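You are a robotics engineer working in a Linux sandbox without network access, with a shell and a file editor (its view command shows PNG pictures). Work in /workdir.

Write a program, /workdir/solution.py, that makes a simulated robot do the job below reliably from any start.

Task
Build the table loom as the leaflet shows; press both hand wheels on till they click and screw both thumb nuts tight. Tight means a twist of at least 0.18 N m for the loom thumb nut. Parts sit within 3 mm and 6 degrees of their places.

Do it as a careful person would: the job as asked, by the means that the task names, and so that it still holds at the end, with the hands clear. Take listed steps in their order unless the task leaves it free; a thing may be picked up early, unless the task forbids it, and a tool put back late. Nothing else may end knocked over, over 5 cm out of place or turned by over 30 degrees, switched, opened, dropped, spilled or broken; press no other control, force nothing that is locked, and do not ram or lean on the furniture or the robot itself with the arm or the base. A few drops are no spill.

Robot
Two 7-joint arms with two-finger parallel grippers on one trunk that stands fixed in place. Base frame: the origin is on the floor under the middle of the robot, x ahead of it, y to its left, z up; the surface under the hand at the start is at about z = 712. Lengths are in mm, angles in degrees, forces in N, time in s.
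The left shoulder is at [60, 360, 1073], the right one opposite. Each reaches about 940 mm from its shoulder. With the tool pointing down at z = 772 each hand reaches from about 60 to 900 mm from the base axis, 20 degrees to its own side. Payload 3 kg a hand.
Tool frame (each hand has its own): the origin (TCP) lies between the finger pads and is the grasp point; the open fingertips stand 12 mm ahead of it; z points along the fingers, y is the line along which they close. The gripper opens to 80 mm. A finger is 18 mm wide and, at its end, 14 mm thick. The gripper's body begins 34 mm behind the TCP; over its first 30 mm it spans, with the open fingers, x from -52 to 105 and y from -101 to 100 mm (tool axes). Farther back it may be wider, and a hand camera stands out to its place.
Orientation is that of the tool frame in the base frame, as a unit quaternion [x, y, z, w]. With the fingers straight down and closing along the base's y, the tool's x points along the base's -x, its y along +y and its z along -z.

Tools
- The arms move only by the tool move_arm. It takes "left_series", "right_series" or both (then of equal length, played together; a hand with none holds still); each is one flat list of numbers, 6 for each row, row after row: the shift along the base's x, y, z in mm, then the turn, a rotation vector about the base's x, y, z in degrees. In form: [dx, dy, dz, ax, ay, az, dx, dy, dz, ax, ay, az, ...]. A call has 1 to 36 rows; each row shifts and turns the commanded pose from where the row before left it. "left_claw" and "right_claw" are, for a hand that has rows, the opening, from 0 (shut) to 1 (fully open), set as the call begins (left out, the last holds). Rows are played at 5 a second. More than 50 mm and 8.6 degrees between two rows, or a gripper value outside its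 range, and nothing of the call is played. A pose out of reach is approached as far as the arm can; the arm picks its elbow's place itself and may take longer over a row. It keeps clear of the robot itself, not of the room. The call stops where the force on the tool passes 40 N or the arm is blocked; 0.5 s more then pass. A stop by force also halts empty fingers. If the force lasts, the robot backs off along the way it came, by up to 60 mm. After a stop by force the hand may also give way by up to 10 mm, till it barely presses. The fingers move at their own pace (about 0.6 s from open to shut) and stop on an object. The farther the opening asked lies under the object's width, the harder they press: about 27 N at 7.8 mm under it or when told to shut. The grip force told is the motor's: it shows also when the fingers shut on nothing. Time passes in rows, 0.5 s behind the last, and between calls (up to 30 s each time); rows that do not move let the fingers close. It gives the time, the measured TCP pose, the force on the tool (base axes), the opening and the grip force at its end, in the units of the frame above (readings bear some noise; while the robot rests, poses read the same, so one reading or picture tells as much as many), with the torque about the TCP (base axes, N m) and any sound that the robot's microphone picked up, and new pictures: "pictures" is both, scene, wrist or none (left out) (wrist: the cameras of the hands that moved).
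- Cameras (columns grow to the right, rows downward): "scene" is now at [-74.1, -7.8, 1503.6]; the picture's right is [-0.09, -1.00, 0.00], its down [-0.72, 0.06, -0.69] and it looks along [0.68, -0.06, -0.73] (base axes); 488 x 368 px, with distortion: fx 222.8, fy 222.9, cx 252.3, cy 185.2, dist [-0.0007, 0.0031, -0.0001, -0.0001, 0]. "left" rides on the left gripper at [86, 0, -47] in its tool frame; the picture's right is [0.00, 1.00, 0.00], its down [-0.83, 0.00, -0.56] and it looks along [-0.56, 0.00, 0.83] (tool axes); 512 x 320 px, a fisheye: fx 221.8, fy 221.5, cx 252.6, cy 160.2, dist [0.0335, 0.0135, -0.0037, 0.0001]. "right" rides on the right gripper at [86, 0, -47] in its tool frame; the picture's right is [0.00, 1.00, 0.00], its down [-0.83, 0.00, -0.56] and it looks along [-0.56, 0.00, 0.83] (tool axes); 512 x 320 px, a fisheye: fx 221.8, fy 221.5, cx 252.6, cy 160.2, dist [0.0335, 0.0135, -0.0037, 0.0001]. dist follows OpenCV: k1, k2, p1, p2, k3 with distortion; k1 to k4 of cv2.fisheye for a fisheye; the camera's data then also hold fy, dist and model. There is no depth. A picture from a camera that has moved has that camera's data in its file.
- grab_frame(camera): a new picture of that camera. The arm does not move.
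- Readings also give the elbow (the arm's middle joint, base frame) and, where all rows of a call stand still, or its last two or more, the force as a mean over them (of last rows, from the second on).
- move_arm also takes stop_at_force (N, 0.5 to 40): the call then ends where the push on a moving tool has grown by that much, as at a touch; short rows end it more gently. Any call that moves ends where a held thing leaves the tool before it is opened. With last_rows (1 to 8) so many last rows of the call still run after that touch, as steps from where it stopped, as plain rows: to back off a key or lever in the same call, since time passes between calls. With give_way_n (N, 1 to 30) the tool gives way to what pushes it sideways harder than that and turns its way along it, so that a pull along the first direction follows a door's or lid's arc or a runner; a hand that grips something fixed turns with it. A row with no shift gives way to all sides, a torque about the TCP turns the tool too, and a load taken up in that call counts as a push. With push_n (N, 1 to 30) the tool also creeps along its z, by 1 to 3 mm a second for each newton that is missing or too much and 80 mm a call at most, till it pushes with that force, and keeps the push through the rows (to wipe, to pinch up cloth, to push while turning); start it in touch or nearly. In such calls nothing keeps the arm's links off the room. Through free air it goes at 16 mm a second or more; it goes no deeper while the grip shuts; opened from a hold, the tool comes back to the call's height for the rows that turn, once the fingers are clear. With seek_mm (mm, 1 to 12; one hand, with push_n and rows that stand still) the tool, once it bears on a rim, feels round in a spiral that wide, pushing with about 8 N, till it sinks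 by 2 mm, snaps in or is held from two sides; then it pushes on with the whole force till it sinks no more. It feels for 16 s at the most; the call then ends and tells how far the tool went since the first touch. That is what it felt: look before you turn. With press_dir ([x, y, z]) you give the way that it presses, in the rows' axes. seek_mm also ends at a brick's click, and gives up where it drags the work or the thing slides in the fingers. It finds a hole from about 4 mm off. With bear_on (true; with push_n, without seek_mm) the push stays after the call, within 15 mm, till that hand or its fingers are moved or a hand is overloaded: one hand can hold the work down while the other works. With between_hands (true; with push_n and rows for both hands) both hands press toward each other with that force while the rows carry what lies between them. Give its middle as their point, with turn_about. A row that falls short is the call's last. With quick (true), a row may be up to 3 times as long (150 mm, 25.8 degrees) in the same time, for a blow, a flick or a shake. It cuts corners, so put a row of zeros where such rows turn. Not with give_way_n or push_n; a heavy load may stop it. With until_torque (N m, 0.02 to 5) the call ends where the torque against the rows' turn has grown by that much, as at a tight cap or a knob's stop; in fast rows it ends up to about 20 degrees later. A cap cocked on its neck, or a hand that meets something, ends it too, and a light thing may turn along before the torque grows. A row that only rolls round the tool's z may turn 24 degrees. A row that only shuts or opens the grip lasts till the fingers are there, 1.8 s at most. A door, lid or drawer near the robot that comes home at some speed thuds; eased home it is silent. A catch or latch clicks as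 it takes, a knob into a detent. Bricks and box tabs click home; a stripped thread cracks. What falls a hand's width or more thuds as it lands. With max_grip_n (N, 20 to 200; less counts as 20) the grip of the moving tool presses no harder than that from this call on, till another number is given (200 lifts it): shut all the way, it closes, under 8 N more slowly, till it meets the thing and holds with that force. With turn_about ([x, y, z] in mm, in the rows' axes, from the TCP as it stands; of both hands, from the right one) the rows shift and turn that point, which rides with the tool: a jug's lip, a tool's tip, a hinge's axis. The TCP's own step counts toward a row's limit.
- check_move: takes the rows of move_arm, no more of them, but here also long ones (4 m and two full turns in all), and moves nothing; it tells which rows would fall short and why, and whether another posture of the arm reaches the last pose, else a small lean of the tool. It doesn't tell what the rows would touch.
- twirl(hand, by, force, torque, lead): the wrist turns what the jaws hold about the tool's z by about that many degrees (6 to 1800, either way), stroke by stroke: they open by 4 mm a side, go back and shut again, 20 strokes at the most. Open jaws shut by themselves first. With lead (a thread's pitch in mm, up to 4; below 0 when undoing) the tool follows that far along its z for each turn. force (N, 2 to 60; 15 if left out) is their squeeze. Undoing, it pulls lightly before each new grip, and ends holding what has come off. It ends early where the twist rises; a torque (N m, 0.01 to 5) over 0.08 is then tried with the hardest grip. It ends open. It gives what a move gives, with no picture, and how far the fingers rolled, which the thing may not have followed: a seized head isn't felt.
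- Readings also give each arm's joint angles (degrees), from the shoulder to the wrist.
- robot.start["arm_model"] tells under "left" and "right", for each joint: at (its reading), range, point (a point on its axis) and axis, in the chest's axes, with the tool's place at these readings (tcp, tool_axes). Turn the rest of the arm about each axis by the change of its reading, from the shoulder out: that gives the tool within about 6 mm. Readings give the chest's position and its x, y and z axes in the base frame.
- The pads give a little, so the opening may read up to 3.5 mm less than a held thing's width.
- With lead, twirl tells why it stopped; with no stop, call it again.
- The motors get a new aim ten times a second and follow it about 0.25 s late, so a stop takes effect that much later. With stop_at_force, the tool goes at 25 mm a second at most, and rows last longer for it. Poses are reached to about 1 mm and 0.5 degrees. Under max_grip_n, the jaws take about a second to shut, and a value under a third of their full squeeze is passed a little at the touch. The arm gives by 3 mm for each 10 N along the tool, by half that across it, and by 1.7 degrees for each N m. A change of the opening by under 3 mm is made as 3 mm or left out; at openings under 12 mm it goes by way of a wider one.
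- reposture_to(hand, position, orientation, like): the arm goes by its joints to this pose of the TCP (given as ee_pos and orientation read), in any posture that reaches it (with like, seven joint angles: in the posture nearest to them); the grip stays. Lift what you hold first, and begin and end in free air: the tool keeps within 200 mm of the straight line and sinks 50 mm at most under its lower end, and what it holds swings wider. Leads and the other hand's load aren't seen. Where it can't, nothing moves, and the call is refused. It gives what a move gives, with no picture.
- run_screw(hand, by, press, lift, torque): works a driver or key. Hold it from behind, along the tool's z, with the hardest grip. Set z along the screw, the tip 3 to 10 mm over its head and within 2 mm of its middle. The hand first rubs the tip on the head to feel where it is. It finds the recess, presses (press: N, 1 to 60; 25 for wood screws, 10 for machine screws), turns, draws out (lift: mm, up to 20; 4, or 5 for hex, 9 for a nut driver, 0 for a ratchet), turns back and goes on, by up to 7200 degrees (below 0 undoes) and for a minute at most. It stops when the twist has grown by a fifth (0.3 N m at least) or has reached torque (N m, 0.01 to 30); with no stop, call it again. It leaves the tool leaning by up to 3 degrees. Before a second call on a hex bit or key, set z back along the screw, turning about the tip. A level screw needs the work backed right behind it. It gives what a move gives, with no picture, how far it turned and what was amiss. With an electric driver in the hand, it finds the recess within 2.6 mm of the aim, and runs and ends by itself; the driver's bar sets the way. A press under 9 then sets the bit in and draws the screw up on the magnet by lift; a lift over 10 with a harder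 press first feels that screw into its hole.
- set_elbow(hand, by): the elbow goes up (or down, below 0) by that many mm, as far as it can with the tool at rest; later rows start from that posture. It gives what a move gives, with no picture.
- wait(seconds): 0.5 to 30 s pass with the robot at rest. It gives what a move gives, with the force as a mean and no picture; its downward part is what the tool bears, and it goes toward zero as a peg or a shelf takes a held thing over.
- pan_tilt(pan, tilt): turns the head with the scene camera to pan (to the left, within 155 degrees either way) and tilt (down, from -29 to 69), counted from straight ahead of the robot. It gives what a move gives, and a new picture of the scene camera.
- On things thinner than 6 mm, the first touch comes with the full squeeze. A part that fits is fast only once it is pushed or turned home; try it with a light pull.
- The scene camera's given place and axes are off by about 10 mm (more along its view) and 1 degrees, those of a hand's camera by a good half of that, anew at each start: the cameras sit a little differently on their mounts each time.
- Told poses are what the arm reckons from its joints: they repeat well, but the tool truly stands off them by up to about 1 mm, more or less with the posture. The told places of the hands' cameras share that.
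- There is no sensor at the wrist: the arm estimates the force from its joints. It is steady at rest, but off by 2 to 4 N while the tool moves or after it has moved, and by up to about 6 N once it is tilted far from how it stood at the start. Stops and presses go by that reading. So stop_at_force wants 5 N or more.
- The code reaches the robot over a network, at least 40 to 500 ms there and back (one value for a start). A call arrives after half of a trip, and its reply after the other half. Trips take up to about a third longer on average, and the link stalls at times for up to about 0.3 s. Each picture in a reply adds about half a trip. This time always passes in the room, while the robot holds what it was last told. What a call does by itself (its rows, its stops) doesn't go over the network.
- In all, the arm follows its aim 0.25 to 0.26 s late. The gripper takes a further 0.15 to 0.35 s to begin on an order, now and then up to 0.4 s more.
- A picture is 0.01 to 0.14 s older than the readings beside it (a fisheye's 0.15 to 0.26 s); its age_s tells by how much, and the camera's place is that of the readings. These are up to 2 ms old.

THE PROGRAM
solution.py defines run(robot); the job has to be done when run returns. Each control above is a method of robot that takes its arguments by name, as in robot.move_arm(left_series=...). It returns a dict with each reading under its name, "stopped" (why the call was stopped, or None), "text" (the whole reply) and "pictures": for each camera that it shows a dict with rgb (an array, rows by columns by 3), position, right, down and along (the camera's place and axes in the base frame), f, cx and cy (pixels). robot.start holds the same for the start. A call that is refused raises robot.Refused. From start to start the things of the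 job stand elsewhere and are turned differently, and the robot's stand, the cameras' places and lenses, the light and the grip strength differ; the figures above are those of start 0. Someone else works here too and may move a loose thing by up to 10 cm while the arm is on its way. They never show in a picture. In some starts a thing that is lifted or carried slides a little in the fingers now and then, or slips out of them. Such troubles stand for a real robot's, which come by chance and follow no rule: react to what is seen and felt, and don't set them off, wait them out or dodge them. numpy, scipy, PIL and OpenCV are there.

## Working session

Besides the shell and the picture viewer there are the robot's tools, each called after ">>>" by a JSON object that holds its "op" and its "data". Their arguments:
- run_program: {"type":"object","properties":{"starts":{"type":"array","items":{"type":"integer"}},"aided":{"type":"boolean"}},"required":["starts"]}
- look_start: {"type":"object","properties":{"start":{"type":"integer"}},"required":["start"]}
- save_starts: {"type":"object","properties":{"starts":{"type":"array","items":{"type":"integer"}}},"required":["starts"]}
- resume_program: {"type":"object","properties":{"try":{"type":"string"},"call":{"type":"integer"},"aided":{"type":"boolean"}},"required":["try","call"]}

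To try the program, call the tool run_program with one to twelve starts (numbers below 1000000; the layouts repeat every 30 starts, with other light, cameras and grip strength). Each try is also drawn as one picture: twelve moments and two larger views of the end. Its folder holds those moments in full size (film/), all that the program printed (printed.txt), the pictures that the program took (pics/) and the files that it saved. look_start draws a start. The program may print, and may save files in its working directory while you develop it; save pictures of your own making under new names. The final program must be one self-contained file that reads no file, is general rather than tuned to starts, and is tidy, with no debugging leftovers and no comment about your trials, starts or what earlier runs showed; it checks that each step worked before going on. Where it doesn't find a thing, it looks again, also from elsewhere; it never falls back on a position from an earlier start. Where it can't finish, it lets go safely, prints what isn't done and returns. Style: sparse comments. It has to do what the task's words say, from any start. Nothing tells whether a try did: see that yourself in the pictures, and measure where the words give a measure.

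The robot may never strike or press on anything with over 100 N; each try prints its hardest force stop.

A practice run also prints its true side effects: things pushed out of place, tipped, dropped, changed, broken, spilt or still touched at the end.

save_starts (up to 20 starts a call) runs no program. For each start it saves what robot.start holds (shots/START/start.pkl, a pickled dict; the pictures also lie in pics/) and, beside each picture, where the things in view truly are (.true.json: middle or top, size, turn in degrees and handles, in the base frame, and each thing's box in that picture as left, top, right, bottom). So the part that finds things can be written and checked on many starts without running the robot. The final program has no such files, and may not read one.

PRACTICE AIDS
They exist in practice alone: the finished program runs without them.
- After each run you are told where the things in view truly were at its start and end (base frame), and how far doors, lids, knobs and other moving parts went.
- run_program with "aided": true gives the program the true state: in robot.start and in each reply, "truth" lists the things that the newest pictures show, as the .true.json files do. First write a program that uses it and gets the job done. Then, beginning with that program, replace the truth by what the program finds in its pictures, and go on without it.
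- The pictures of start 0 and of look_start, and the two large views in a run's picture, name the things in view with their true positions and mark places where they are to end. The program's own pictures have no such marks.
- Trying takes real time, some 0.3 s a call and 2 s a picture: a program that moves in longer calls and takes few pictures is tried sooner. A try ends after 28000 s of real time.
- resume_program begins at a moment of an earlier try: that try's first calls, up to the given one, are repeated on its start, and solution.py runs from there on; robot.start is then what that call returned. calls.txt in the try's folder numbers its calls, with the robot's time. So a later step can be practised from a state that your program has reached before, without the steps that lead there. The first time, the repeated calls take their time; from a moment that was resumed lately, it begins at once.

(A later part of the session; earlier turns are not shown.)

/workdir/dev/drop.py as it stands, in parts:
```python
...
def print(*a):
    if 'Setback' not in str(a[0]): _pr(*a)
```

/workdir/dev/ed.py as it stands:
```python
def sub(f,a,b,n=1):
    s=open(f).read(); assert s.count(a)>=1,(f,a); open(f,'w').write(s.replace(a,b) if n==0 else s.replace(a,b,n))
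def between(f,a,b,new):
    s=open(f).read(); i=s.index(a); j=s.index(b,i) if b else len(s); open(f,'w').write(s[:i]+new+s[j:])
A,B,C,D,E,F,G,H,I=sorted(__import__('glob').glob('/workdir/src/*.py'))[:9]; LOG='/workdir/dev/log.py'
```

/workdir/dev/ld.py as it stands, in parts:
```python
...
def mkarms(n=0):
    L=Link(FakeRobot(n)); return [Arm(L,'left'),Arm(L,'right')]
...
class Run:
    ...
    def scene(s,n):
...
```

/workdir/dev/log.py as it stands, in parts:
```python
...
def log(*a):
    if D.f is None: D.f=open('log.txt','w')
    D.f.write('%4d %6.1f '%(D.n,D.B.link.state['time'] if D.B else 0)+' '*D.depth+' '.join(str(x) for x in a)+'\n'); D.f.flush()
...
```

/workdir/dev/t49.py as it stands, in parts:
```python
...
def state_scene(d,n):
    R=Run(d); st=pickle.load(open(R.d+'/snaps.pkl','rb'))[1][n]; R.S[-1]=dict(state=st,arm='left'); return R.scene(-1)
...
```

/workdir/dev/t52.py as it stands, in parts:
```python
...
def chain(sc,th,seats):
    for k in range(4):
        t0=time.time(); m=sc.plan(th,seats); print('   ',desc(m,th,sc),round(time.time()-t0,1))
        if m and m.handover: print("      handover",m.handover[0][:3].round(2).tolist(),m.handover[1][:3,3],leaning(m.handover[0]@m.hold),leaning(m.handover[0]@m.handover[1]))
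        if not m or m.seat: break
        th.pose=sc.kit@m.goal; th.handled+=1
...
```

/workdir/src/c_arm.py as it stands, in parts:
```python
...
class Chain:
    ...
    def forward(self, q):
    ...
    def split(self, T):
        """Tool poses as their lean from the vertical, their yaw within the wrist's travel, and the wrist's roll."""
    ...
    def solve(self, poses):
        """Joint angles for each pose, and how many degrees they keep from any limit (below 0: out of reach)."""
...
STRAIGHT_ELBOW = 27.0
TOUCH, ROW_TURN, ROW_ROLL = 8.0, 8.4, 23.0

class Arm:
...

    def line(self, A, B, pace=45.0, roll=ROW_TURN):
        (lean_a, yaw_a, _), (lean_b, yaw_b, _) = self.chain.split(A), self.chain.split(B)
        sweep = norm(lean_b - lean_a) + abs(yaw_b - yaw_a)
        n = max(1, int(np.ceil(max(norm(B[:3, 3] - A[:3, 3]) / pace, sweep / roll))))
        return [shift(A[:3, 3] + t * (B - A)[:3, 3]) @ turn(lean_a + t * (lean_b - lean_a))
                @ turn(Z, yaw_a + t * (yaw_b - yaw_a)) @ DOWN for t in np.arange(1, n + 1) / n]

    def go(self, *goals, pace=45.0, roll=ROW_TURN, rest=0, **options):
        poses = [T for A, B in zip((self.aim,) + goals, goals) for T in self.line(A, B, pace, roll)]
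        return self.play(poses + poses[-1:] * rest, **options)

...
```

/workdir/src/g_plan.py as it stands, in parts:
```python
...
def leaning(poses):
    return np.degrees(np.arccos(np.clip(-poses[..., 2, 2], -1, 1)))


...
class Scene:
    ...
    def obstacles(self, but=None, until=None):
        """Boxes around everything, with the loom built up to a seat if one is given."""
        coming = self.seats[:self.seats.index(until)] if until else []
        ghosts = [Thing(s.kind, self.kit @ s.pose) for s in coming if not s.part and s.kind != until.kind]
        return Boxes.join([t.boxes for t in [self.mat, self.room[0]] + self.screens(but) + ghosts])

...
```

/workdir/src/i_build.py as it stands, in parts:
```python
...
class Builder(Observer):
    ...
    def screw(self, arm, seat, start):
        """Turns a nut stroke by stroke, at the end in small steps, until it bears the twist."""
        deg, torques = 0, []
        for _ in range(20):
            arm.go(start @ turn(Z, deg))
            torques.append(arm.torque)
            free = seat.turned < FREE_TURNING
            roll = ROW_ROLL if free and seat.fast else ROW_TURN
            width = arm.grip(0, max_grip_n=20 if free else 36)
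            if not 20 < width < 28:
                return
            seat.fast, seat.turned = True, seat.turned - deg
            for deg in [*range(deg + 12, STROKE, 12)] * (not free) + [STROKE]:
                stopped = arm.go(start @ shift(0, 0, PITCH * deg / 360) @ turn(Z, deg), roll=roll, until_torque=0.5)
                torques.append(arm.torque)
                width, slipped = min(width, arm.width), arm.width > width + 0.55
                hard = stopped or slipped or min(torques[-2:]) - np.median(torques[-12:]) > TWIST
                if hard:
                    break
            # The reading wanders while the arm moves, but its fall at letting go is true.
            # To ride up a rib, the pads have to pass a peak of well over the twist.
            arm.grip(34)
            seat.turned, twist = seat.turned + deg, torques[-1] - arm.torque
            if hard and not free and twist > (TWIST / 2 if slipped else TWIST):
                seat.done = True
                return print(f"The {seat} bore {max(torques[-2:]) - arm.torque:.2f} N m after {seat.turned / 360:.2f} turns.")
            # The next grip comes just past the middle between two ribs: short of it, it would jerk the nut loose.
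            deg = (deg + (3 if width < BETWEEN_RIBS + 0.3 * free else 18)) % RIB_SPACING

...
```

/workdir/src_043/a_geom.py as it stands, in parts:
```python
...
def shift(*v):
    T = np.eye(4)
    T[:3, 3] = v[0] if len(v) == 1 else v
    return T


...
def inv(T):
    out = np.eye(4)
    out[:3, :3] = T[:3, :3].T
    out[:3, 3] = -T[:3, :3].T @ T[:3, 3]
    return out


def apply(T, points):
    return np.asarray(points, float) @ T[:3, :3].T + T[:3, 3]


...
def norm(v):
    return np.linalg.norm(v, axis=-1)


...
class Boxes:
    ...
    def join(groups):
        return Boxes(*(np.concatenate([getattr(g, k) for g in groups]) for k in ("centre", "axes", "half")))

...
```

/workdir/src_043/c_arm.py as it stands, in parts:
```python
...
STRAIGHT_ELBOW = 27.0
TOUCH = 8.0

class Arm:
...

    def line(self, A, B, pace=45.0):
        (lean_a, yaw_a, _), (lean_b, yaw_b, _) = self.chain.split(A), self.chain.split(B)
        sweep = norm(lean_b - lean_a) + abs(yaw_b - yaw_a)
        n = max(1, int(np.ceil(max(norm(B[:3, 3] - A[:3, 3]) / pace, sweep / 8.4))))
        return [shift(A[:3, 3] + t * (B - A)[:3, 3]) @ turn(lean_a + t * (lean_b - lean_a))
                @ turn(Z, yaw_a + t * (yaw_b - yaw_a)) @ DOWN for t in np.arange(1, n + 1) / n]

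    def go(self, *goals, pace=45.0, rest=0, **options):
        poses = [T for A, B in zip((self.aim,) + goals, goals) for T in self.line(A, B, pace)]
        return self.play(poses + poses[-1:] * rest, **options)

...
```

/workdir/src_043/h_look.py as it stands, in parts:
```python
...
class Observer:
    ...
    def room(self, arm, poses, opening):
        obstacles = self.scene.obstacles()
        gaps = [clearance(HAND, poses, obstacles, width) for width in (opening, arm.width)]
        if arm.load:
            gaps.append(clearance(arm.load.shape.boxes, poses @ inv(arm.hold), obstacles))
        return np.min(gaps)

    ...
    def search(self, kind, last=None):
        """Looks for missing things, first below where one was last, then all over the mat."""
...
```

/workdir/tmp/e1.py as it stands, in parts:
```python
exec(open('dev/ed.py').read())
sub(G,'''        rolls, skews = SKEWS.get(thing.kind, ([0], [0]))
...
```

```bash
cd /workdir && cat > dev/t53.py <<'E'
import glob,re,sys,numpy as np
for f in sorted(glob.glob('runs/%s*/log.txt'%sys.argv[1])):
    L=open(f).read().split('\n'); on=False
    for l in L:
        m=re.search(r' screw (left|right) (\w+) nut \[(.*?)\]',l)
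        if m: on=True; s=np.array(m[3].split(),float); P=[]; hop=[]; who=m[1][0]+' '+m[2]; continue
        if on and ' screw ->' in l:
            on=False; P=np.array(P)
            if len(P)<400:
                ret=P[1:][(P[1:,6]>32)&(P[:-1,6]>32)]
                print(f[5:8],f[14:-8],who,'dz',' '.join('%.0f'%z for z in ret[:,2]-s[2]),'maxxy %.1f'%np.hypot(*(P[:,:2]-s[:2]).T).max(),'Fz %.0f'%(P[:,5]-P[0,5]).max(),hop)
        if on:
            m=re.search(r'\. move_arm . \[(.*?)\] F \[(.*?)\] T \S+ w (\S+)',l)
            if m: P.append([*map(float,m[1].split()),*map(float,m[2].split()),float(m[3])])
            if ' watch ' in l:
                for k in re.findall(r'key\[.*?\] t(\d+)',l):
                    if int(k)>7: hop.append(sum(1 for a,b in zip(P,P[1:]) if a[6]>32 and b[6]>32))
E
python3 dev/t53.py 046 | cut -c1-150; python3 dev/t53.py 036 | cut -c1-150 | head -24
```

```text
046 326 r far dz 0 -0 -1 -2 -3 -4 -5 -5 -6 -6 -6 -6 maxxy 1.8 Fz 8 []
046 326 r near dz -0 -1 -2 -3 -3 -4 -5 0 -0 -1 -3 -2 maxxy 1.1 Fz 3 []
046 327 r far dz -0 -1 -2 -3 -3 -5 -5 -5 -5 -4 -4 0 maxxy 3.9 Fz 8 [8, 11, 11, 12]
046 327 r near dz -0 -1 -2 -3 -3 -4 -5 -5 0 -1 -2 -2 -2 maxxy 1.8 Fz 4 [2, 3, 4, 4, 7, 8, 8, 11, 12]
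046 328 r far dz -0 -1 -2 -3 -4 -4 -5 -5 -6 -6 -6 -6 maxxy 1.3 Fz 7 [11, 12]
046 328 r near dz 0 -1 -2 -2 -3 -5 -4 -6 -6 -6 -6 -6 maxxy 1.7 Fz 6 []
046 329 r far dz -1 -2 -2 -3 -4 -5 -6 -5 -6 -6 -6 -6 maxxy 1.7 Fz 8 []
046 329 r near dz 0 -0 -1 -2 -2 -4 -5 -6 0 -0 -2 -1 -1 maxxy 1.8 Fz 3 []
046 330 r far dz 0 -0 -1 -2 -3 -4 -5 -5 -5 -5 -5 -5 maxxy 2.4 Fz 8 []
046 330 r near dz -0 -1 -1 -3 -3 -5 -5 -5 0 -0 -2 -1 -2 maxxy 1.2 Fz 3 [7, 8]
046 331 r far dz 0 -1 -2 -2 -3 -5 -5 -5 -5 -5 -5 -5 maxxy 3.1 Fz 8 []
046 331 r near dz -0 -1 -2 -3 -4 -5 -5 -0 -1 -2 -3 -3 maxxy 0.7 Fz 4 []
046 332 r far dz 1 -0 -1 -2 -3 -4 -4 -5 -6 -6 -5 -6 maxxy 3.6 Fz 5 []
046 332 r near dz 0 -0 -1 -2 -3 -3 -5 -5 -6 -6 -6 -6 maxxy 2.0 Fz 8 []
046 333 r far dz -1 -2 -2 -3 -3 -5 -5 0 0 -1 -2 -1 maxxy 1.2 Fz 0 [12]
046 333 r near dz -1 -1 -2 -4 -4 -5 -5 -5 -5 -5 -5 -1 -0 maxxy 2.0 Fz 9 []
046 334 r far dz -1 -2 -2 -3 -4 -4 -5 -5 -5 -5 -5 -5 maxxy 1.2 Fz 9 []
046 334 r near dz -0 -1 -1 -2 -3 -4 -5 0 -0 -1 -2 -1 maxxy 1.0 Fz 2 []
046 335 r far dz 0 -1 -1 -2 -2 -4 -4 -5 -5 -5 -5 -5 maxxy 2.9 Fz 6 []
046 335 r near dz -0 -0 -1 -2 -4 -3 -5 -5 -5 -5 -5 -5 maxxy 1.9 Fz 7 []
046 336 r far dz -0 -0 -2 -2 -3 -4 -5 -5 -6 -6 -6 -6 maxxy 2.4 Fz 6 [11]
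046 336 r near dz -1 -2 -2 -4 -4 -5 -5 0 -0 -2 -3 -3 maxxy 1.5 Fz 1 []
036 201 r far dz -1 0 -0 0 0 0 0 0 0 0 -0 -0 -0 maxxy 1.7 Fz 2 []
036 201 r near dz 1 0 0 0 0 0 0 0 0 -0 0 0 maxxy 1.1 Fz 3 []
036 204 r far dz -1 -1 -1 -1 -1 -1 -1 -1 -1 -1 -2 -1 maxxy 1.2 Fz 1 []
036 204 r near dz 0 0 0 -0 -0 -0 1 -0 0 0 -0 0 maxxy 1.4 Fz 1 []
036 205 r far dz 0 -0 1 1 0 1 -0 0 1 0 1 0 maxxy 1.7 Fz 1 []
036 205 r near dz -1 -0 -0 -0 -1 -0 -0 -1 -0 -2 -0 -1 maxxy 1.7 Fz 1 []
036 206 r far dz -0 -1 -0 -0 -1 -1 -0 -1 -0 -1 -0 -1 maxxy 1.3 Fz 1 []
036 206 r near dz -0 0 -0 0 0 0 0 0 0 -0 0 0 maxxy 1.6 Fz 0 []
036 207 r far dz -0 -1 -0 -0 -0 -0 -0 -0 -0 -1 -1 0 maxxy 1.6 Fz 1 []
036 207 r near dz 1 1 0 0 1 -0 -0 0 0 0 0 0 maxxy 1.0 Fz 2 []
036 208 r far dz 0 0 -0 -0 -0 -0 0 0 0 -0 -0 0 maxxy 0.7 Fz 0 []
036 208 r near dz 0 -0 0 0 -1 0 0 -0 -0 -0 -0 -0 maxxy 1.0 Fz 1 []
036 209 r far dz -0 0 0 -0 -1 -1 0 -0 -1 -0 0 0 maxxy 0.9 Fz 3 []
036 209 r near dz -1 -0 -0 -1 -1 -0 -0 -1 -1 -0 -0 -0 maxxy 0.9 Fz 0 []
036 210 r far dz -0 -0 0 1 -0 0 0 0 0 1 -0 0 maxxy 1.5 Fz 1 []
036 210 r near dz -1 -0 -1 -0 -0 -0 -0 0 0 -0 -0 -0 maxxy 1.1 Fz 1 []
036 211 r far dz -0 0 -0 -0 -0 -0 0 -0 -0 -0 0 -0 maxxy 0.8 Fz 0 []
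036 211 r near dz 0 0 1 -0 0 0 0 1 -0 1 0 0 1 maxxy 1.3 Fz 3 []
```

```bash
cd /workdir && export OMP_NUM_THREADS=1 OPENBLAS_NUM_THREADS=1; cat > tmp/e.py <<'E'
exec(open('dev/ed.py').read())
sub(C,"def line(self, A, B, pace=45.0, roll=ROW_TURN):","def line(self, A, B, pace=45.0):")
sub(C,"sweep / roll","sweep / 8.4")
sub(C,"pace=45.0, roll=ROW_TURN, rest=0","pace=45.0, rest=0")
sub(C,"self.line(A, B, pace, roll)]","self.line(A, B, pace)]")
sub(C,"TOUCH, ROW_TURN, ROW_ROLL = 8.0, 8.4, 23.0","TOUCH = 8.0")
sub(I,"""            roll = ROW_ROLL if free and seat.fast else ROW_TURN
""","")
sub(I,"roll=roll, ","")
E
python3 tmp/e.py; diff -r src src_043 | cut -c1-150; N=40 W=170 ./S 046_start337 | grep -v "no way"; python3 dev/t49.py '046_*'
```

```text
diff -r src/g_plan.py src_043/g_plan.py
46c46
<                    (shift(0, 0, 78) @ turn(Z, 90), 68, range(-115, 116, 5), [8, 12, 16], [0], SELDOM)),
---
>                    (shift(0, 0, 78) @ turn(Z, 90), 68, range(-65, 66, 5), [8, 12, 16], [0], SELDOM)),
249c249
<         if thing.kind in (*RESTS, "side") and all(m.cost > cost.min() + 12 for m in moves) and np.isfinite(cost.min()):
---
>         if thing.kind in RESTS and all(m.cost > cost.min() + 12 for m in moves) and np.isfinite(cost.min()):
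diff -r src/i_build.py src_043/i_build.py
379c379
<                 return print(f"The {seat} bore {max(torques[-2:]) - arm.torque:.2f} N m after {seat.turned / 360:.2f} turns.")
---
>                 return print(f"The {seat} bears about {twist:.2f} N m after {seat.turned / 360:.2f} turns.")
== 046_start337  458 855.0 END cpu 125
103 gauge key v103 marks 0.99 1.00 1.01 [-1.6 -0.1 -1.3 0.1 -0.9 0] MOVED SLID TRUE err[-0.9 1.2 -0.7] yaw 119.6/120 tilt 0.9/1
105 gauge key v105 marks 1.26 1.12 1.29 [0.5 -0.4 0.1 0.1 0.8 -0.1] MOVED SLID TRUE err[0.4 1.3 -0.3] yaw 120.1/120 tilt 0.7/1
140 . r [664.3 233.7 920.9] F [2.1 0.3 -0.6] T 0.26 w 0 stopped in row 4 (right hand): the held thing left the tool; the commanded pose is now the measured one
140 !! TROUBLE lost the side
140 search side side[-49.8 344.3 152.7]
145 straighten
166 . r [769.3 -93.8 965.5] F [1.5 -0.1 0.3] T 0.23 w 0 heard: thud | stopped in row 36 (right hand): the held thing left the tool; the commanded pose is now the measured
166 !! TROUBLE lost the side
166 search side side[59.5 17.7 198.2]
209 straighten
230 !! TROUBLE no grip on the side
245 !! TROUBLE no grip on the side
261 !! TROUBLE no grip on the side
279 !! TROUBLE no grip on the side
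303 gauge side v303 marks 1.36 1.36 1.36 [0.5 0.6 -0.6 -0.1 0.7 0.1] MOVED SLID TRUE err[0.6 -0.3 0.1] yaw 0.1/0 tilt 0.7/0
305 gauge side v305 marks 1.40 1.39 1.40 [-0.4 0.2 0.1 0 -0.3 0] MOVED SLID TRUE err[0.2 0.1 0.3] yaw 0.2/0 tilt 0.2/1
365 . r [735.8 -343.7 793.1] F [-0.5 1.0 -0.5] T 0.17 w 0 hardest press of base, trunk or arm so far: 46 N | stopped in row 2 (right hand): the held thing left the tool; 
365 !! TROUBLE lost the beam
365 search beam beam[11.7 -233.8 53.5]
369 straighten
046_start330 832 key [95. 48. -1.] up [-0.  0.  1.] lift [15.1] inf NONE
046_start337 385 beam [  11. -272.   -0.] up [ 0.01 -0.01  1.  ] lift [7.8] inf NONE
```

```bash
cd /workdir && export OMP_NUM_THREADS=1 OPENBLAS_NUM_THREADS=1; W=170 ./L 046_start337 209 300 | grep -v " track \|home_in\|wound" | head -50;  W=200 ./L 046_start337 345 386 | grep -v " track \|home_in\|wound" | head -40; grep -h "hardest press" runs/0[34]*/log.txt | sed 's/.*hardest press/hp/' | cut -c1-50 | sort | uniq -c
```

```text
209 adopt -> True 1.13side[142.9 21.0 23.6] 1.13side[142.9 21.0 23.6] 0.62side[-52.3 309.8 32.0] 0.60side[141.7 27.4 1.9]
209 straighten
212 . r [654.8 -110.6 852.7] F [-0.3 0.5 0.3] w 69.5 
215 carry side[142.9 21.0 23.6] (far side)
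215 inspect side[142.9 21.0 23.6]
219 inspect -> side[144.1 20.2 22.4] up[0.1 0.9 0.4]TRUE err[-0.6 -0.2 1.2] yaw 101.1/101 tilt 68.7/69
219 plan -> r c8.5 w68 o84 pick(l31 y9 m14) put(l100 y90 m5) hold[0 7.9 76.6] ('PASS', [-50.0, 285.0, -4.0], 0)
219 grasp side[144.1 20.2 22.4] move
223 . r [879.6 -90.9 791.3] F [0.2 0.7 -1.0] w 80.0 the right forearm leant on something, up to 45 N | hardest press of base, trunk or arm so far: 44 N | the arm was bloc
224 . r [879.7 -90.5 795.1] F [0.3 0 -1.3] w 80.0 hardest press of base, trunk or arm so far: 44 N
225 . r [879.5 -89.5 792.5] F [0.2 0 -0.3] w 80.0 the right forearm leant on something, up to 11 N | hardest press of base, trunk or arm so far: 44 N | the arm was blocke
226 . r [879.9 -89.9 794.1] F [0.4 0 -1.4] w 80.0 hardest press of base, trunk or arm so far: 44 N
227 . r [886.5 -97.0 803.1] F [0.6 1.4 -1.1] w 80.0 the right forearm leant on something, up to 46 N | hardest press of base, trunk or arm so far: 46 N | the arm was bloc
228 . r [886.5 -96.8 805.2] F [0.7 0.6 -1.2] w 80.0 hardest press of base, trunk or arm so far: 46 N
229 . r [886.4 -96.7 805.0] F [0.7 0.5 -1.1] w 80.0 hardest press of base, trunk or arm so far: 46 N
230 . r [873.3 -88.1 819.1] F [0.8 0.3 -1.6] w 80.0 hardest press of base, trunk or arm so far: 46 N
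230 !! TROUBLE no grip on the side
230 ===== far side
230 carry side[143.5 20.1 22.9] (far side)
230 inspect side[143.5 20.1 22.9]
231 . r [775.0 -90.0 896.3] F [1.4 -0.2 -0.4] w 80.0 hardest press of base, trunk or arm so far: 46 N
233 . r [829.7 -105.7 914.1] F [-1.3 1.7 -1.0] w 80.0 hardest press of base, trunk or arm so far: 46 N
234 inspect -> side[143.9 20.3 23.3] up[0.1 0.9 0.4]TRUE err[-0.9 -0.3 1.5] yaw 101.1/101 tilt 68.8/69
234 plan -> r c11.5 w68 o84 pick(l31 y9 m14) put(l100 y89 m5) hold[0 7.9 76.6] ('PASS', [-50.0, 285.0, -4.0], 0)
234 grasp side[143.9 20.3 23.3] move
235 . r [873.5 -87.1 818.2] F [0 -0.6 -0.3] w 80.0 hardest press of base, trunk or arm so far: 46 N
237 . r [873.8 -87.3 819.5] F [0.2 -0.3 -1.0] w 80.0 hardest press of base, trunk or arm so far: 46 N
238 . r [879.8 -87.1 795.5] F [0.6 -0.4 -1.4] w 80.0 the right forearm leant on something, up to 45 N | hardest press of base, trunk or arm so far: 46 N | the arm was blo
239 . r [878.6 -87.9 795.1] F [1.0 1.0 -0.8] w 80.0 the right forearm leant on something, up to 12 N | hardest press of base, trunk or arm so far: 46 N
240 . r [881.3 -90.0 795.3] F [0.9 0.3 -0.5] w 80.0 the right forearm leant on something, up to 45 N | hardest press of base, trunk or arm so far: 46 N | the arm was bloc
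241 . r [880.5 -89.5 796.3] F [0.5 -0.2 -1.4] w 80.0 the right forearm leant on something, up to 5 N | hardest press of base, trunk or arm so far: 46 N
242 . r [882.7 -91.3 793.7] F [0.6 1.3 -0.6] w 80.0 the right forearm leant on something, up to 46 N | hardest press of base, trunk or arm so far: 46 N | the arm was bloc
243 . r [881.8 -91.3 794.4] F [0.2 1.5 -1.0] w 80.0 the right forearm leant on something, up to 6 N | hardest press of base, trunk or arm so far: 46 N
244 . r [882.2 -90.9 794.6] F [-0.6 1.4 -1.3] w 80.0 hardest press of base, trunk or arm so far: 46 N
245 . r [873.0 -86.9 819.2] F [1.4 0.7 -0.7] w 80.0 hardest press of base, trunk or arm so far: 46 N
245 !! TROUBLE no grip on the side
245 ===== far side
245 carry side[143.6 20.1 23.5] (far side)
245 inspect side[143.6 20.1 23.5]
246 . r [774.4 -89.5 895.6] F [0.6 0.7 -0.3] w 80.0 hardest press of base, trunk or arm so far: 46 N
248 . r [829.0 -105.6 913.8] F [0.8 0.1 -0.5] w 80.0 hardest press of base, trunk or arm so far: 46 N
249 . r [828.8 -105.5 915.0] F [0.9 0.4 -1.1] w 80.0 hardest press of base, trunk or arm so far: 46 N
250 inspect -> side[144.0 19.9 23.4] up[0.1 0.9 0.4]TRUE err[-0.8 -0.8 1.9] yaw 101.2/101 tilt 68.7/69
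250 plan -> r c14.3 w68 o84 pick(l36 y9 m16) put(l104 y-89 m-1) hold[0 7.7 75.9] ('PASS', [-50.0, 345.0, -4.0], 0)
250 grasp side[144.0 19.9 23.4] move
251 . r [873.3 -89.4 818.6] F [0.6 0.6 -0.8] w 80.0 hardest press of base, trunk or arm so far: 46 N
253 . r [873.3 -89.3 818.7] F [0.6 0.7 -0.8] w 80.0 hardest press of base, trunk or arm so far: 46 N
254 . r [878.5 -91.1 809.2] F [1.6 0.4 -1.4] w 80.0 the right forearm leant on something, up to 45 N | hardest press of base, trunk or arm so far: 46 N | the arm was bloc
255 . r [879.0 -91.3 812.5] F [1.1 0.4 -2.1] w 80.0 hardest press of base, trunk or arm so far: 46 N
256 . r [882.7 -92.7 811.1] F [1.0 0.4 -1.1] w 80.0 the right forearm leant on something, up to 46 N | hardest press of base, trunk or arm so far: 46 N | the arm was bloc
345 . r [735.0 -285.7 738.7] F [-0.5 0.2 2.0] w 40.9 hardest press of base, trunk or arm so far: 46 N
346 . r [735.1 -285.4 738.2] F [-1.0 0.4 2.1] w 24.1 hardest press of base, trunk or arm so far: 46 N
347 . r [735.0 -285.3 763.1] F [0 0.3 -1.6] w 24.1 hardest press of base, trunk or arm so far: 46 N
347 put right [0 100.0 30.0] [0 0 36.0]
348 . r [735.4 -285.9 898.2] F [-0.7 0.2 -0.3] w 24.1 hardest press of base, trunk or arm so far: 46 N
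349 . r [715.8 -11.0 898.3] F [-1.4 -0.1 0] w 24.1 hardest press of base, trunk or arm so far: 46 N
350 . r [715.5 -11.3 825.7] F [-0.9 -0.8 0.8] w 24.1 hardest press of base, trunk or arm so far: 46 N
351 gauge beam v351 marks 0.82 0.82 0.82 [-0.2 0.6 -0.2 -0.1 -0.2 0.2]   TRUE err[-1.2 0.1 2.3] yaw 179.9/90 tilt 0.1/90
352 . r [715.6 -9.1 804.7] F [-0.3 -0.1 0.9] w 24.1 hardest press of base, trunk or arm so far: 46 N
353 gauge beam v353 marks 0.80 0.79 0.79 [0.4 -0.1 -0.1 0 0 0]   TRUE err[-0.6 -0.6 2.4] yaw 179.9/90 tilt 0.1/90
354 . r [716.4 -8.7 769.4] F [-0.7 -0.4 0.9] w 24.1 hardest press of base, trunk or arm so far: 46 N | touch
354 lower -> True miss[0.7 0 0.3 -0.1 0.1 0.1]
355 . r [716.2 -9.6 769.2] F [-0.9 0 0.5] w 31.2 hardest press of base, trunk or arm so far: 46 N
356 . r [716.3 -8.9 801.1] F [-0.9 -0.5 -0.7] w 31.2 hardest press of base, trunk or arm so far: 46 N
357 shows_seated -> True
357 ===== right beam
357 carry beam[11.8 -235.0 -1.3] (right beam)
357 plan -> r c1.1 w25 o41 pick(l0 y0 m33) put(l0 y0 m34) hold[0 0 6.0] right beam
357 grasp beam[11.8 -235.0 -1.3] move
358 . r [716.3 -9.9 878.1] F [-0.4 0.2 -0.6] w 31.2 hardest press of base, trunk or arm so far: 46 N
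359 . r [735.6 -343.7 877.9] F [-0.3 0.3 -0.2] w 41.2 hardest press of base, trunk or arm so far: 46 N
360 . r [736.0 -343.5 772.8] F [-0.7 0.2 0.8] w 41.2 hardest press of base, trunk or arm so far: 46 N
362 . r [736.0 -343.5 738.0] F [-0.2 -0.8 1.6] w 41.2 hardest press of base, trunk or arm so far: 46 N
363 . r [736.2 -344.0 738.1] F [0.4 -2.6 1.0] w 24.1 hardest press of base, trunk or arm so far: 46 N
364 . r [736.0 -344.2 762.8] F [-0.6 0.3 -1.9] w 24.1 hardest press of base, trunk or arm so far: 46 N
364 put right [0 -100.0 30.0] [0 0 36.0]
365 . r [735.8 -343.7 793.1] F [-0.5 1.0 -0.5] w 0 hardest press of base, trunk or arm so far: 46 N | the held thing left the tool
365 !! TROUBLE lost the beam
365 ===== right beam
365 search beam beam[11.7 -233.8 53.5]
366 . r [698.8 -343.4 892.3] F [0.4 0.6 -0.8] w 80.0 hardest press of base, trunk or arm so far: 46 N
368 . r [750.3 -356.7 891.7] F [-1.9 1.0 -0.1] w 80.0 hardest press of base, trunk or arm so far: 46 N
369 adopt -> True 1.32beam[10.7 -271.9 -2.5] 1.32beam[10.7 -271.9 -2.4] 1.12beam[26.0 -272.0 -4.6] 1.11beam[26.1 -272.0 -4.3]
369 straighten
370 . r [655.9 -109.9 887.2] F [-0.6 -0.7 -0.5] w 70.0 hardest press of base, trunk or arm so far: 46 N
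372 . r [655.2 -109.1 851.8] F [-0.4 0.6 0.9] w 70.0 hardest press of base, trunk or arm so far: 46 N
373 . r [655.3 -108.9 851.7] F [-0.9 -0.1 0.2] w 5.0 hardest press of base, trunk or arm so far: 46 N
374 . r [655.3 -108.9 851.7] F [-0.6 0.2 0.2] w 29.8 hardest press of base, trunk or arm so far: 46 N
375 . r [655.6 -109.3 887.0] F [-0.4 0.6 -1.0] w 29.8 hardest press of base, trunk or arm so far: 46 N
376 . r [774.8 -108.9 887.1] F [-1.2 -0.4 1.0] w 69.9 hardest press of base, trunk or arm so far: 46 N
      2 hp of base, trunk or arm so far: 44 N
      2 hp of base, trunk or arm so far: 44 N | stopped in
    149 hp of base, trunk or arm so far: 46 N
     14 hp of base, trunk or arm so far: 46 N | stopped in
```

```bash
cd /workdir && export OMP_NUM_THREADS=1 OPENBLAS_NUM_THREADS=1; grep -n "^ 223 \|^ 227 \|^ 238 \|^ 254 \|^ 279 \|^ 28[0-9] .*plan" runs/046_start337/log.txt | cut -c1-420; ls runs/046_start337/film; sed -n '223,224p' runs/046_start337/calls.txt | cut -c1-300; sed -n '/^class Chain/,/^TOUCH/p' src/c_arm.py
```

```text
225: 223  463.3   . move_arm r [879.6 -90.9 791.3] F [0.2 0.7 -1.0] T 0.28 w 80.0 the right forearm leant on something, up to 45 N | hardest press of base, trunk or arm so far: 44 N | stopped in row 10 (right hand): the arm was blocked (forearm on something outside); the commanded pose is now the measured one
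229: 227  468.7   . move_arm r [886.5 -97.0 803.1] F [0.6 1.4 -1.1] T 0.27 w 80.0 the right forearm leant on something, up to 46 N | hardest press of base, trunk or arm so far: 46 N | stopped in row 8 (right hand): the arm was blocked (forearm on something outside); the commanded pose is now the measured one
251: 238  489.8   . move_arm r [879.8 -87.1 795.5] F [0.6 -0.4 -1.4] T 0.27 w 80.0 the right forearm leant on something, up to 45 N | hardest press of base, trunk or arm so far: 46 N | stopped in row 10 (right hand): the arm was blocked (forearm on something outside); the commanded pose is now the measured one
278: 254  516.4   . move_arm r [878.5 -91.1 809.2] F [1.6 0.4 -1.4] T 0.13 w 80.0 the right forearm leant on something, up to 45 N | hardest press of base, trunk or arm so far: 46 N | stopped in row 6 (right hand): the arm was blocked (forearm on something outside); the commanded pose is now the measured one
313: 279  553.3   . move_arm r [873.0 -87.7 820.1] F [1.5 -0.2 0.9] T 0.32 w 80.0 hardest press of base, trunk or arm so far: 46 N
314: 279  553.3   !! TROUBLE no grip on the side
315: 279  553.3 ===== far side cpu 105
316: 279  553.3 carry side[143.5 20.2 23.4] (far side)
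317: 279  553.3  inspect side[143.5 20.2 23.4]
325: 283  561.6  plan -> r c20.2 w68 o84 pick(l32 y9 m14) put(l99 y-89 m-1) hold[0.0 7.9 76.6] ('PASS', [-50.0, 345.0, -4.0], 0)
00_0s.png
01_26s.png
02_75s.png
03_109s.png
04_140s.png
05_214s.png
06_267s.png
07_376s.png
08_469s.png
09_581s.png
10_803s.png
11_855s.png
223 463.3 s move_arm
224 464.1 s move_arm
class Chain:
    """Kinematics of one arm, for judging which poses it reaches with ease."""

    def __init__(self, model, chest):
        self.at = np.array(model["at"])
        self.low, self.high = np.array(model["range"]).T
        self.point = apply(chest, model["point"])
        self.axis = unit(np.array(model["axis"]) @ chest[:3, :3].T)
        tip = shift(model["tcp"])
        tip[:3, :3] = Rotation.from_matrix(np.array(model["tool_axes"]).T).as_matrix()
        self.tip = chest @ tip
        self.sense = np.sign(self.axis[0, 2])

    def forward(self, q):
        R, p = np.tile(np.eye(3), (len(q), 1, 1)), np.zeros((len(q), 3))
        points, axes = [], []
        for point, axis, a in zip(self.point, self.axis, np.radians(q - self.at).T):
            points.append(R @ point + p)
            axes.append(R @ axis)
            K = np.cross(np.eye(3), axis)
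            R = R @ (np.eye(3) + np.sin(a)[:, None, None] * K + (1 - np.cos(a))[:, None, None] * (K @ K))
            p = points[-1] - R @ point
        tcp = R @ self.tip[:3, 3] + p
        points, axes = np.stack(points, 1), np.stack(axes, 1)
        return R @ self.tip[:3, :3], tcp, points, axes

    def split(self, T):
        """Tool poses as their lean from the vertical, their yaw within the wrist's travel, and the wrist's roll."""
        z = T[..., :3, 2]
        lean = unit(np.cross(-Z, z)) * np.arccos(np.clip(-z[..., 2:], -1, 1))
        bearing = heading(T[..., :3, 3] - self.point[0])
        roll = self.sense * (bearing - heading(Rotation.from_rotvec(-lean).apply(-T[..., :3, 0])))
        middle = (self.low[6] + self.high[6]) / 2
        roll = (roll - middle + 180) % 360 - 180 + middle
        return np.degrees(lean), bearing - self.sense * roll, roll

    def eased(self, T):
        """The pose with no more lean than its distance calls for."""
        out = (T[:3, 3] - self.point[0]) * (1, 1, 0)
        lean = turn(unit(np.cross(-Z, out)), np.clip((norm(out) - 760) / 4, 0, 40))
        return shift(T[:3, 3]) @ lean @ turn(Z, self.split(T)[1]) @ DOWN

    def solve(self, poses):
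        """Joint angles for each pose, and how many degrees they keep from any limit (below 0: out of reach)."""
        poses = np.array(poses)
        q = np.tile([0.0, 30, 0, 105, 0, 45, 0], (len(poses), 1))
        q[:, 0], q[:, 6] = self.sense * heading(poses[:, :3, 3] - self.point[0]), self.split(poses)[2]
        rest = q.copy()
        for k in range(24):
            R, p, points, axes = self.forward(q)
            J = np.concatenate([np.cross(axes, p[:, None] - points) / 300, axes], 2).transpose(0, 2, 1)
            miss = np.c_[(poses[:, :3, 3] - p) / 300,
                         Rotation.from_matrix(poses[:, :3, :3] @ R.transpose(0, 2, 1)).as_rotvec()]
            ease = 0.5 * (np.clip(q, self.low + 18, self.high - 18) - q) + (rest - q) * [0, 0, .08, 0, .08, 0, 0]
            ease = np.radians(ease)[..., None] * (k < 17)
            Jt = J.transpose(0, 2, 1)
            dq = np.degrees(ease + Jt @ np.linalg.solve(J @ Jt + 0.002 * np.eye(6), miss[..., None] - J @ ease))[..., 0]
            q = np.clip(q + dq / np.maximum(1, np.abs(dq).max(1, keepdims=True) / 20), self.low, self.high)
            q[:, 3] = np.maximum(q[:, 3], STRAIGHT_ELBOW)
        room = np.minimum(q - self.low, self.high - q)
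        room[:, 3] = np.minimum(room[:, 3], (q[:, 3] - STRAIGHT_ELBOW) / 2)
        return q, np.where(norm(miss) < 0.005, room.min(1), -1.0)

    def balls(self, poses):
        """For each pose, balls (middle and radius) that cover the forearm and the hand."""
        _, _, points, axes = self.forward(self.solve(poses)[0])
        wrist, along, across = points[:, 4], axes[:, 4], axes[:, 5]
        balls = [(wrist + d * along, 60) for d in range(0, 351, 70)]
        balls += [(wrist + d * along + s * across, 50) for d in (0, 80, 160) for s in (-60, 60)]
        balls += [((poses @ (x, y, z, 1))[:, :3], r) for x, y, z, r in
                  [(0, 0, -130, 55), (0, 0, -190, 55), (0, 0, -250, 55), (0, -70, -70, 40), (0, 0, -70, 40),
                   (0, 70, -70, 40), (85, 0, -65, 25), (0, 0, -10, 25)]]
        return np.stack([np.c_[middle, np.full(len(poses), r)] for middle, r in balls], 1)


STRAIGHT_ELBOW = 27.0
TOUCH = 8.0
```

```bash
cd /workdir && export OMP_NUM_THREADS=1 OPENBLAS_NUM_THREADS=1; cat > dev/t54.py <<'E'
exec(open('/workdir/dev/t49.py').read().split("if __name__")[0])
sc=state_scene('046_start337',230); R=Run('046_start337')
for n in sorted(R.S):
    if 219<n<300:
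        T=R.S[n]['state']['arms'][1][4]; q,m=sc.arms[1].chain.solve([T]); _,_,P,A=sc.arms[1].chain.forward(q)
        print(n,T[:3,3].round(),'z',T[:3,2],'x',T[:3,0],'wrist',P[0,4].round(),'elbow',P[0,3].round(),q.round())
for t in sc.room[1:]: print(apply(t.pose,t.shape.corners).round()[:8].tolist())
E
python3 dev/t54.py | cut -c1-230
```

```text
221 [875. -88. 819.] z [ 0.5   0.18 -0.85] x [-0.85 -0.11 -0.52] wrist [ 701. -148.  948.] elbow [ 367. -260. 1122.] [[18. 67.  1. 62.  1. 20.  8.]]
232 [775. -90. 896.] z [ 0.37 -0.   -0.93] x [-0.93 -0.   -0.37] wrist [ 626. -132. 1060.] elbow [ 305. -244. 1256.] [[27. 41. -7. 91. -8. 28. 29.]]
234 [ 830. -106.  914.] z [ 0.3   0.17 -0.94] x [0.81 0.47 0.34] wrist [ 688. -163. 1079.] elbow [ 342. -283. 1220.] [[  14.   49.    6.   75.   -0.   37. -193.]]
236 [874. -87. 818.] z [ 0.49  0.19 -0.85] x [-0.85 -0.11 -0.52] wrist [ 700. -147.  947.] elbow [ 367. -260. 1123.] [[18. 67.  1. 62.  1. 19.  7.]]
247 [774. -90. 896.] z [ 0.38  0.   -0.93] x [-0.93 -0.   -0.38] wrist [ 625. -132. 1058.] elbow [ 305. -244. 1256.] [[28. 41. -7. 91. -8. 27. 29.]]
250 [ 829. -106.  915.] z [ 0.3   0.17 -0.94] x [0.81 0.47 0.35] wrist [ 687. -163. 1079.] elbow [ 341. -283. 1221.] [[  14.   48.    6.   75.    0.   37. -193.]]
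252 [873. -89. 819.] z [ 0.56  0.2  -0.8 ] x [-0.8  -0.09 -0.59] wrist [ 689. -151.  932.] elbow [ 366. -260. 1127.] [[18. 66.  1. 66.  0. 11.  8.]]
264 [773. -90. 894.] z [ 0.37  0.   -0.93] x [-0.93 -0.   -0.37] wrist [ 626. -133. 1057.] elbow [ 305. -245. 1255.] [[27. 42. -7. 91. -7. 28. 29.]]
267 [ 828. -105.  914.] z [ 0.3   0.18 -0.94] x [0.81 0.47 0.35] wrist [ 686. -164. 1078.] elbow [ 341. -285. 1221.] [[  13.   48.    6.   75.    0.   36. -193.]]
270 [872. -89. 820.] z [ 0.57  0.2  -0.8 ] x [-0.8  -0.09 -0.59] wrist [ 687. -151.  932.] elbow [ 366. -260. 1130.] [[18. 65.  1. 67.  0. 11.  9.]]
281 [775. -89. 896.] z [ 0.37  0.   -0.93] x [-0.93  0.   -0.37] wrist [ 626. -132. 1059.] elbow [ 305. -244. 1255.] [[27. 42. -7. 91. -7. 27. 29.]]
283 [ 830. -105.  915.] z [ 0.3   0.18 -0.94] x [0.81 0.47 0.34] wrist [ 689. -164. 1080.] elbow [ 342. -285. 1219.] [[  13.   49.    6.   74.   -0.   37. -194.]]
285 [873. -87. 819.] z [ 0.5   0.19 -0.85] x [-0.85 -0.11 -0.52] wrist [ 699. -147.  948.] elbow [ 367. -261. 1124.] [[18. 66.  2. 62.  1. 19.  8.]]
292 [570.  55. 957.] z [ 0.    0.78 -0.63] x [-0.   -0.63 -0.78] wrist [ 489.  -83. 1116.] elbow [ 253. -309. 1332.] [[   1.   25.   36.  116.   66.   31. -115.]]
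295 [570.  55. 957.] z [ 0.    0.78 -0.63] x [-0.   -0.63 -0.78] wrist [ 489.  -82. 1115.] elbow [ 253. -309. 1332.] [[   1.   25.   36.  116.   66.   31. -115.]]
[[932.0, -400.0, 713.0], [1085.0, -377.0, 1005.0], [868.0, 27.0, 713.0], [1021.0, 50.0, 1005.0], [1107.0, -373.0, 619.0], [1260.0, -350.0, 911.0], [1043.0, 54.0, 619.0], [1196.0, 77.0, 911.0]]
[[648.0, -525.0, 713.0], [648.0, -525.0, 771.0], [901.0, -531.0, 713.0], [901.0, -531.0, 771.0], [642.0, -735.0, 713.0], [642.0, -735.0, 771.0], [896.0, -741.0, 713.0], [896.0, -741.0, 771.0]]
```

View /workdir/runs/046_start337/film/08_469s.png

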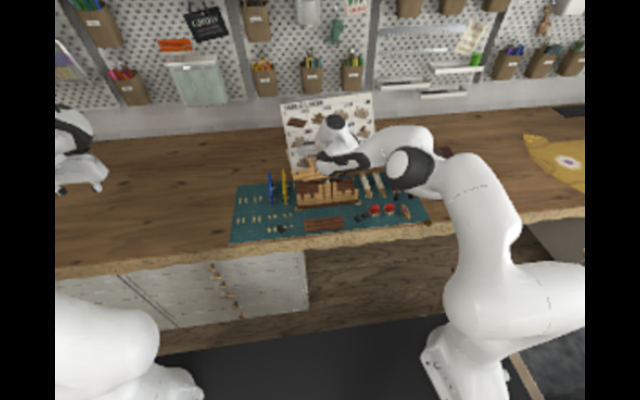

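```bash
cd /workdir && export OMP_NUM_THREADS=1 OPENBLAS_NUM_THREADS=1; grep -l "leant on\|was blocked" runs/0*/log.txt; sed -n '/^class Boxes/,/^class Shape/p' src/a_geom.py; cat dev/drop.py | cut -c1-240
```

```text
runs/046_start337/log.txt
class Boxes:
    """Oriented boxes, for clearance checks."""

    def __init__(self, centre, axes, half):
        self.centre, self.axes, self.half = centre, axes, half

    @staticmethod
    def around(pieces):
        """One box for each piece, but four that make an octagon for a thick round one."""
        rows = []
        for p in pieces:
            centre, half = (p.max(0) + p.min(0)) / 2, (p.max(0) - p.min(0)) / 2
            if len(p) > 40 and half[1] > 10:
                axis = X if np.isclose(half[1], half[2]) else Z
                rows += [(centre, turn(axis, a)[:3, :3], half * (1, 0.42, 1)) for a in range(0, 180, 45)]
            else:
                rows.append((centre, np.eye(3), half))
        return Boxes(*map(np.array, zip(*rows)))

    @staticmethod
    def join(groups):
        return Boxes(*(np.concatenate([getattr(g, k) for g in groups]) for k in ("centre", "axes", "half")))

    def at(self, T):
        return Boxes(apply(T, self.centre), T[:3, :3] @ self.axes, self.half)

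    def gaps(self, other, limit=30.0, rise=0.0):
        """For each box a lower bound of its distance to the other group while it rises, below 0 where they overlap."""
        centre = self.centre + rise / 2 * Z
        reach_a = (np.abs(self.axes) @ self.half[..., None])[..., 0] + rise / 2 * Z
        reach_b = (np.abs(other.axes) @ other.half[..., None])[..., 0]
        i, j = np.nonzero(np.abs(centre[:, 2, None] - other.centre[:, 2]) - reach_a[:, 2, None] < reach_b[:, 2] + limit)
        for k in (1, 0):
            close = np.abs(centre[i, k] - other.centre[j, k]) - reach_a[i, k] - reach_b[j, k] < limit
            i, j = i[close], j[close]
        out = np.full(len(centre), limit)
        if len(i):
            A, B = self.axes[i].transpose(0, 2, 1), other.axes[j].transpose(0, 2, 1)
            mixed = np.hstack([np.cross(A[:, :, None], B[:, None]).reshape(-1, 9, 3), np.cross(A, Z), np.cross(B, Z)])
            ways = np.hstack([A, B, np.where(norm(mixed)[..., None] > 1e-3, unit(mixed), A[:, :1])])
            gap = (np.abs(ways @ (centre[i] - other.centre[j])[..., None]) - np.abs(ways[..., 2:]) * rise / 2
                   - np.abs(ways @ self.axes[i]) @ self.half[i][..., None]
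                   - np.abs(ways @ other.axes[j]) @ other.half[j][..., None])
            np.minimum.at(out, i, gap[..., 0].max(1))
        return out


class Shape:

# ---- practice only: drop things on purpose
D.cap=2200; D.drop=None; D.rng=None; D.count={}; D.P={'side':.1,'beam':.25,'blue heddle':.3,'yellow heddle':.3,'shuttle':.8,'nut':.5,'key':.35,'wheel':.35,'rod':.4,'bar':.5}
_lift=Builder.lift
def lift(self,arm):
    _lift(self,arm)
    if D.rng is None: D.rng=np.random.default_rng(int(self.link.state['time']*1000))
    seat=str(self.undone()[0]); first=D.count.get(seat,0)==0
    D.drop=D.rng.uniform(10,380) if first and D.rng.random()<D.P[arm.load.kind] else None
    D.count[seat]=1
Builder.lift=lift
_play=Arm.play
def play(self,poses,opening=None,**o):
    if self.load and 'stop_at_force' in o: D.drop=None
    if self.load and D.drop is not None and opening is None:
        run=np.cumsum([norm(step(a,b)[:3]) for a,b in zip([self.aim]+poses,poses)])
        if run[-1]>D.drop:
            k=int(np.searchsorted(run,D.drop)); D.drop=None; w=self.width
            if k: _play(self,poses[:k])
            _play(self,poses[k:k+3],w+10); _play(self,[self.aim],0)
            log('!! DROP',self.load.kind,kitp(self.pose[:3,3]))
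            self.link.state['stopped']='the held thing left the tool'; return self.link.state['stopped']
        D.drop-=run[-1]
    return _play(self,poses,opening,**o)
Arm.play=play
_adv2=Builder.advance; D.tries={}
def advance(self,seat):
    D.tries[str(seat)]=D.tries.get(str(seat),0)+1
    if D.tries[str(seat)]>11 and seat.kind not in('side','beam','bar'):
        log('!! SKIP',seat); print('SKIP',seat); seat.done=True; self.scene.lost=[]; D.skip=True
        if not seat.part:
            for t in sorted(self.spare(seat.kind),key=lambda t:-t.setbacks)[:1]:
                if t.setbacks>3: t.setbacks=99
        return
    if getattr(D,'skip',0): self.review=lambda:None
    return _adv2(self,seat)
Builder.advance=advance
_sc=Builder.screw
def screw(self,arm,seat,start):
    if seat.pose[0,3]<0: seat.turned=FREE_TURNING; seat.done=True; seat.fast=True; globals()['NUT_HOME']=NUT_START; return
    return _sc(self,arm,seat,start)
Builder.screw=screw
_pr=print
def print(*a):
    if 'Setback' not in str(a[0]): _pr(*a)
```

```bash
cd /workdir && export OMP_NUM_THREADS=1 OPENBLAS_NUM_THREADS=1; cat > dev/t55.py <<'E'
exec(open('/workdir/dev/ld.py').read())
def dist(P,B): return norm(np.maximum(np.abs(np.einsum('nbi,bij->nbj',P[:,None]-B.centre,B.axes))-B.half,0)).min(1)
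out=[]
for d in sorted(glob.glob('runs/046*')+glob.glob('runs/043*')+glob.glob('runs/038*')+glob.glob('runs/036*')):
    if not os.path.exists(d+'/snaps.pkl'): continue
    R=Run(d[5:]); L=open(d+'/log.txt').read()
    low={int(m[1]):float(m[2]) for m in re.finditer(r'^\s*(\d+) .*?\. move_arm . \[\S+ \S+ (\S+)\]',L,re.M)}
    for n in sorted(R.S)[17:]:
        k=R.S[n]['arm']=='right'; T=R.S[n]['state']['arms'][k][4]
        z=min([low.get(n+j,T[2,3]) for j in (1,2)]+[T[2,3]])
        if z>T[2,3]-5 or leaning(T)<15: continue
        sc=R.scene(n); T=shift(0,0,z-T[2,3])@T; q,m=sc.arms[k].chain.solve([T]); _,_,P,A=sc.arms[k].chain.forward(q)
        out.append((dist(P[0,4]+np.array([0,80,160])[:,None]*A[0,4],sc.obstacles()).round().tolist(),d[5:],n,int(leaning(T)),kitp if 0 else apply(inv(sc.kit),T[:3,3]).round().tolist()))
out.sort(key=lambda o:min(o[0])); print(len(out))
for o in out[:22]: print(*o)
E
timeout 560 python3 dev/t55.py
```

```text
272
[145.0, 75.0, 7.0] 046_start332 43 31 [-75.0, 215.0, 15.0]
[115.0, 71.0, 27.0] 038_start0 94 36 [136.0, 122.0, -0.0]
[116.0, 71.0, 28.0] 046_start330 94 35 [137.0, 124.0, -0.0]
[115.0, 72.0, 29.0] 036_start210 91 36 [136.0, 123.0, -1.0]
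[174.0, 98.0, 29.0] 046_start330 268 45 [-135.0, -320.0, 4.0]
[184.0, 105.0, 30.0] 038_start2 761 15 [-165.0, 79.0, 4.0]
[179.0, 101.0, 31.0] 036_start210 270 44 [-135.0, -319.0, 4.0]
[183.0, 105.0, 35.0] 038_start2 770 20 [-2.0, -1.0, 113.0]
[178.0, 108.0, 36.0] 038_start6 48 18 [-85.0, 181.0, 9.0]
[180.0, 110.0, 37.0] 046_start336 54 17 [-86.0, 181.0, 10.0]
[162.0, 100.0, 40.0] 038_start2 51 24 [-72.0, 213.0, 13.0]
[133.0, 85.0, 40.0] 038_start9 61 30 [135.0, 93.0, -2.0]
[194.0, 115.0, 42.0] 043_start319 295 29 [-82.0, -291.0, 3.0]
[167.0, 100.0, 43.0] 036_start205 501 29 [56.0, 0.0, 134.0]
[178.0, 106.0, 43.0] 046_start335 289 44 [-129.0, 259.0, 4.0]
[204.0, 124.0, 45.0] 036_start203 343 15 [-171.0, 289.0, 8.0]
[153.0, 100.0, 47.0] 038_start6 921 24 [-18.0, -387.0, 2.0]
[176.0, 108.0, 49.0] 036_start207 48 17 [-87.0, 182.0, 10.0]
[177.0, 108.0, 49.0] 046_start327 50 17 [-87.0, 181.0, 10.0]
[204.0, 126.0, 49.0] 046_start334 893 30 [-172.0, 290.0, 7.0]
[198.0, 120.0, 50.0] 046_start334 305 15 [-136.0, -234.0, 10.0]
[177.0, 114.0, 52.0] 043_start322 50 17 [-84.0, 204.0, 9.0]
```

```bash
cd /workdir && export OMP_NUM_THREADS=1 OPENBLAS_NUM_THREADS=1; cat > tmp/q.py <<'E'
exec(open('/workdir/dev/ld.py').read())
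for n in (0,7):
  for a in mkarms(n):
    q,m=a.chain.solve([a.home]); R,p,P,A=a.chain.forward(q); print(a.name,'tcp',p[0]); print(np.c_[P[0],A[0]][3:])
E
python3 tmp/q.py | head -12
```

```text
left tcp [569.97 629.99 983.2 ]
[[ 182.97  425.07 1368.67   -0.47    0.88    0.  ]
 [ 492.23  588.85 1190.13   -0.69   -0.36    0.63]
 [ 492.23  588.85 1190.13   -0.47    0.88   -0.  ]
 [ 569.91  630.   1083.2     0.     -0.      1.  ]]
right tcp [ 569.83 -630.01  983.2 ]
[[ 182.83 -425.15 1368.69    0.47    0.88    0.  ]
 [ 492.15 -588.81 1190.24    0.69   -0.36   -0.63]
 [ 492.15 -588.81 1190.24    0.47    0.88   -0.  ]
 [ 569.89 -630.04 1083.2    -0.      0.     -1.  ]]
left tcp [570.  630.1 983.1]
[[ 182.93  425.19 1368.6    -0.47    0.88    0.  ]
```

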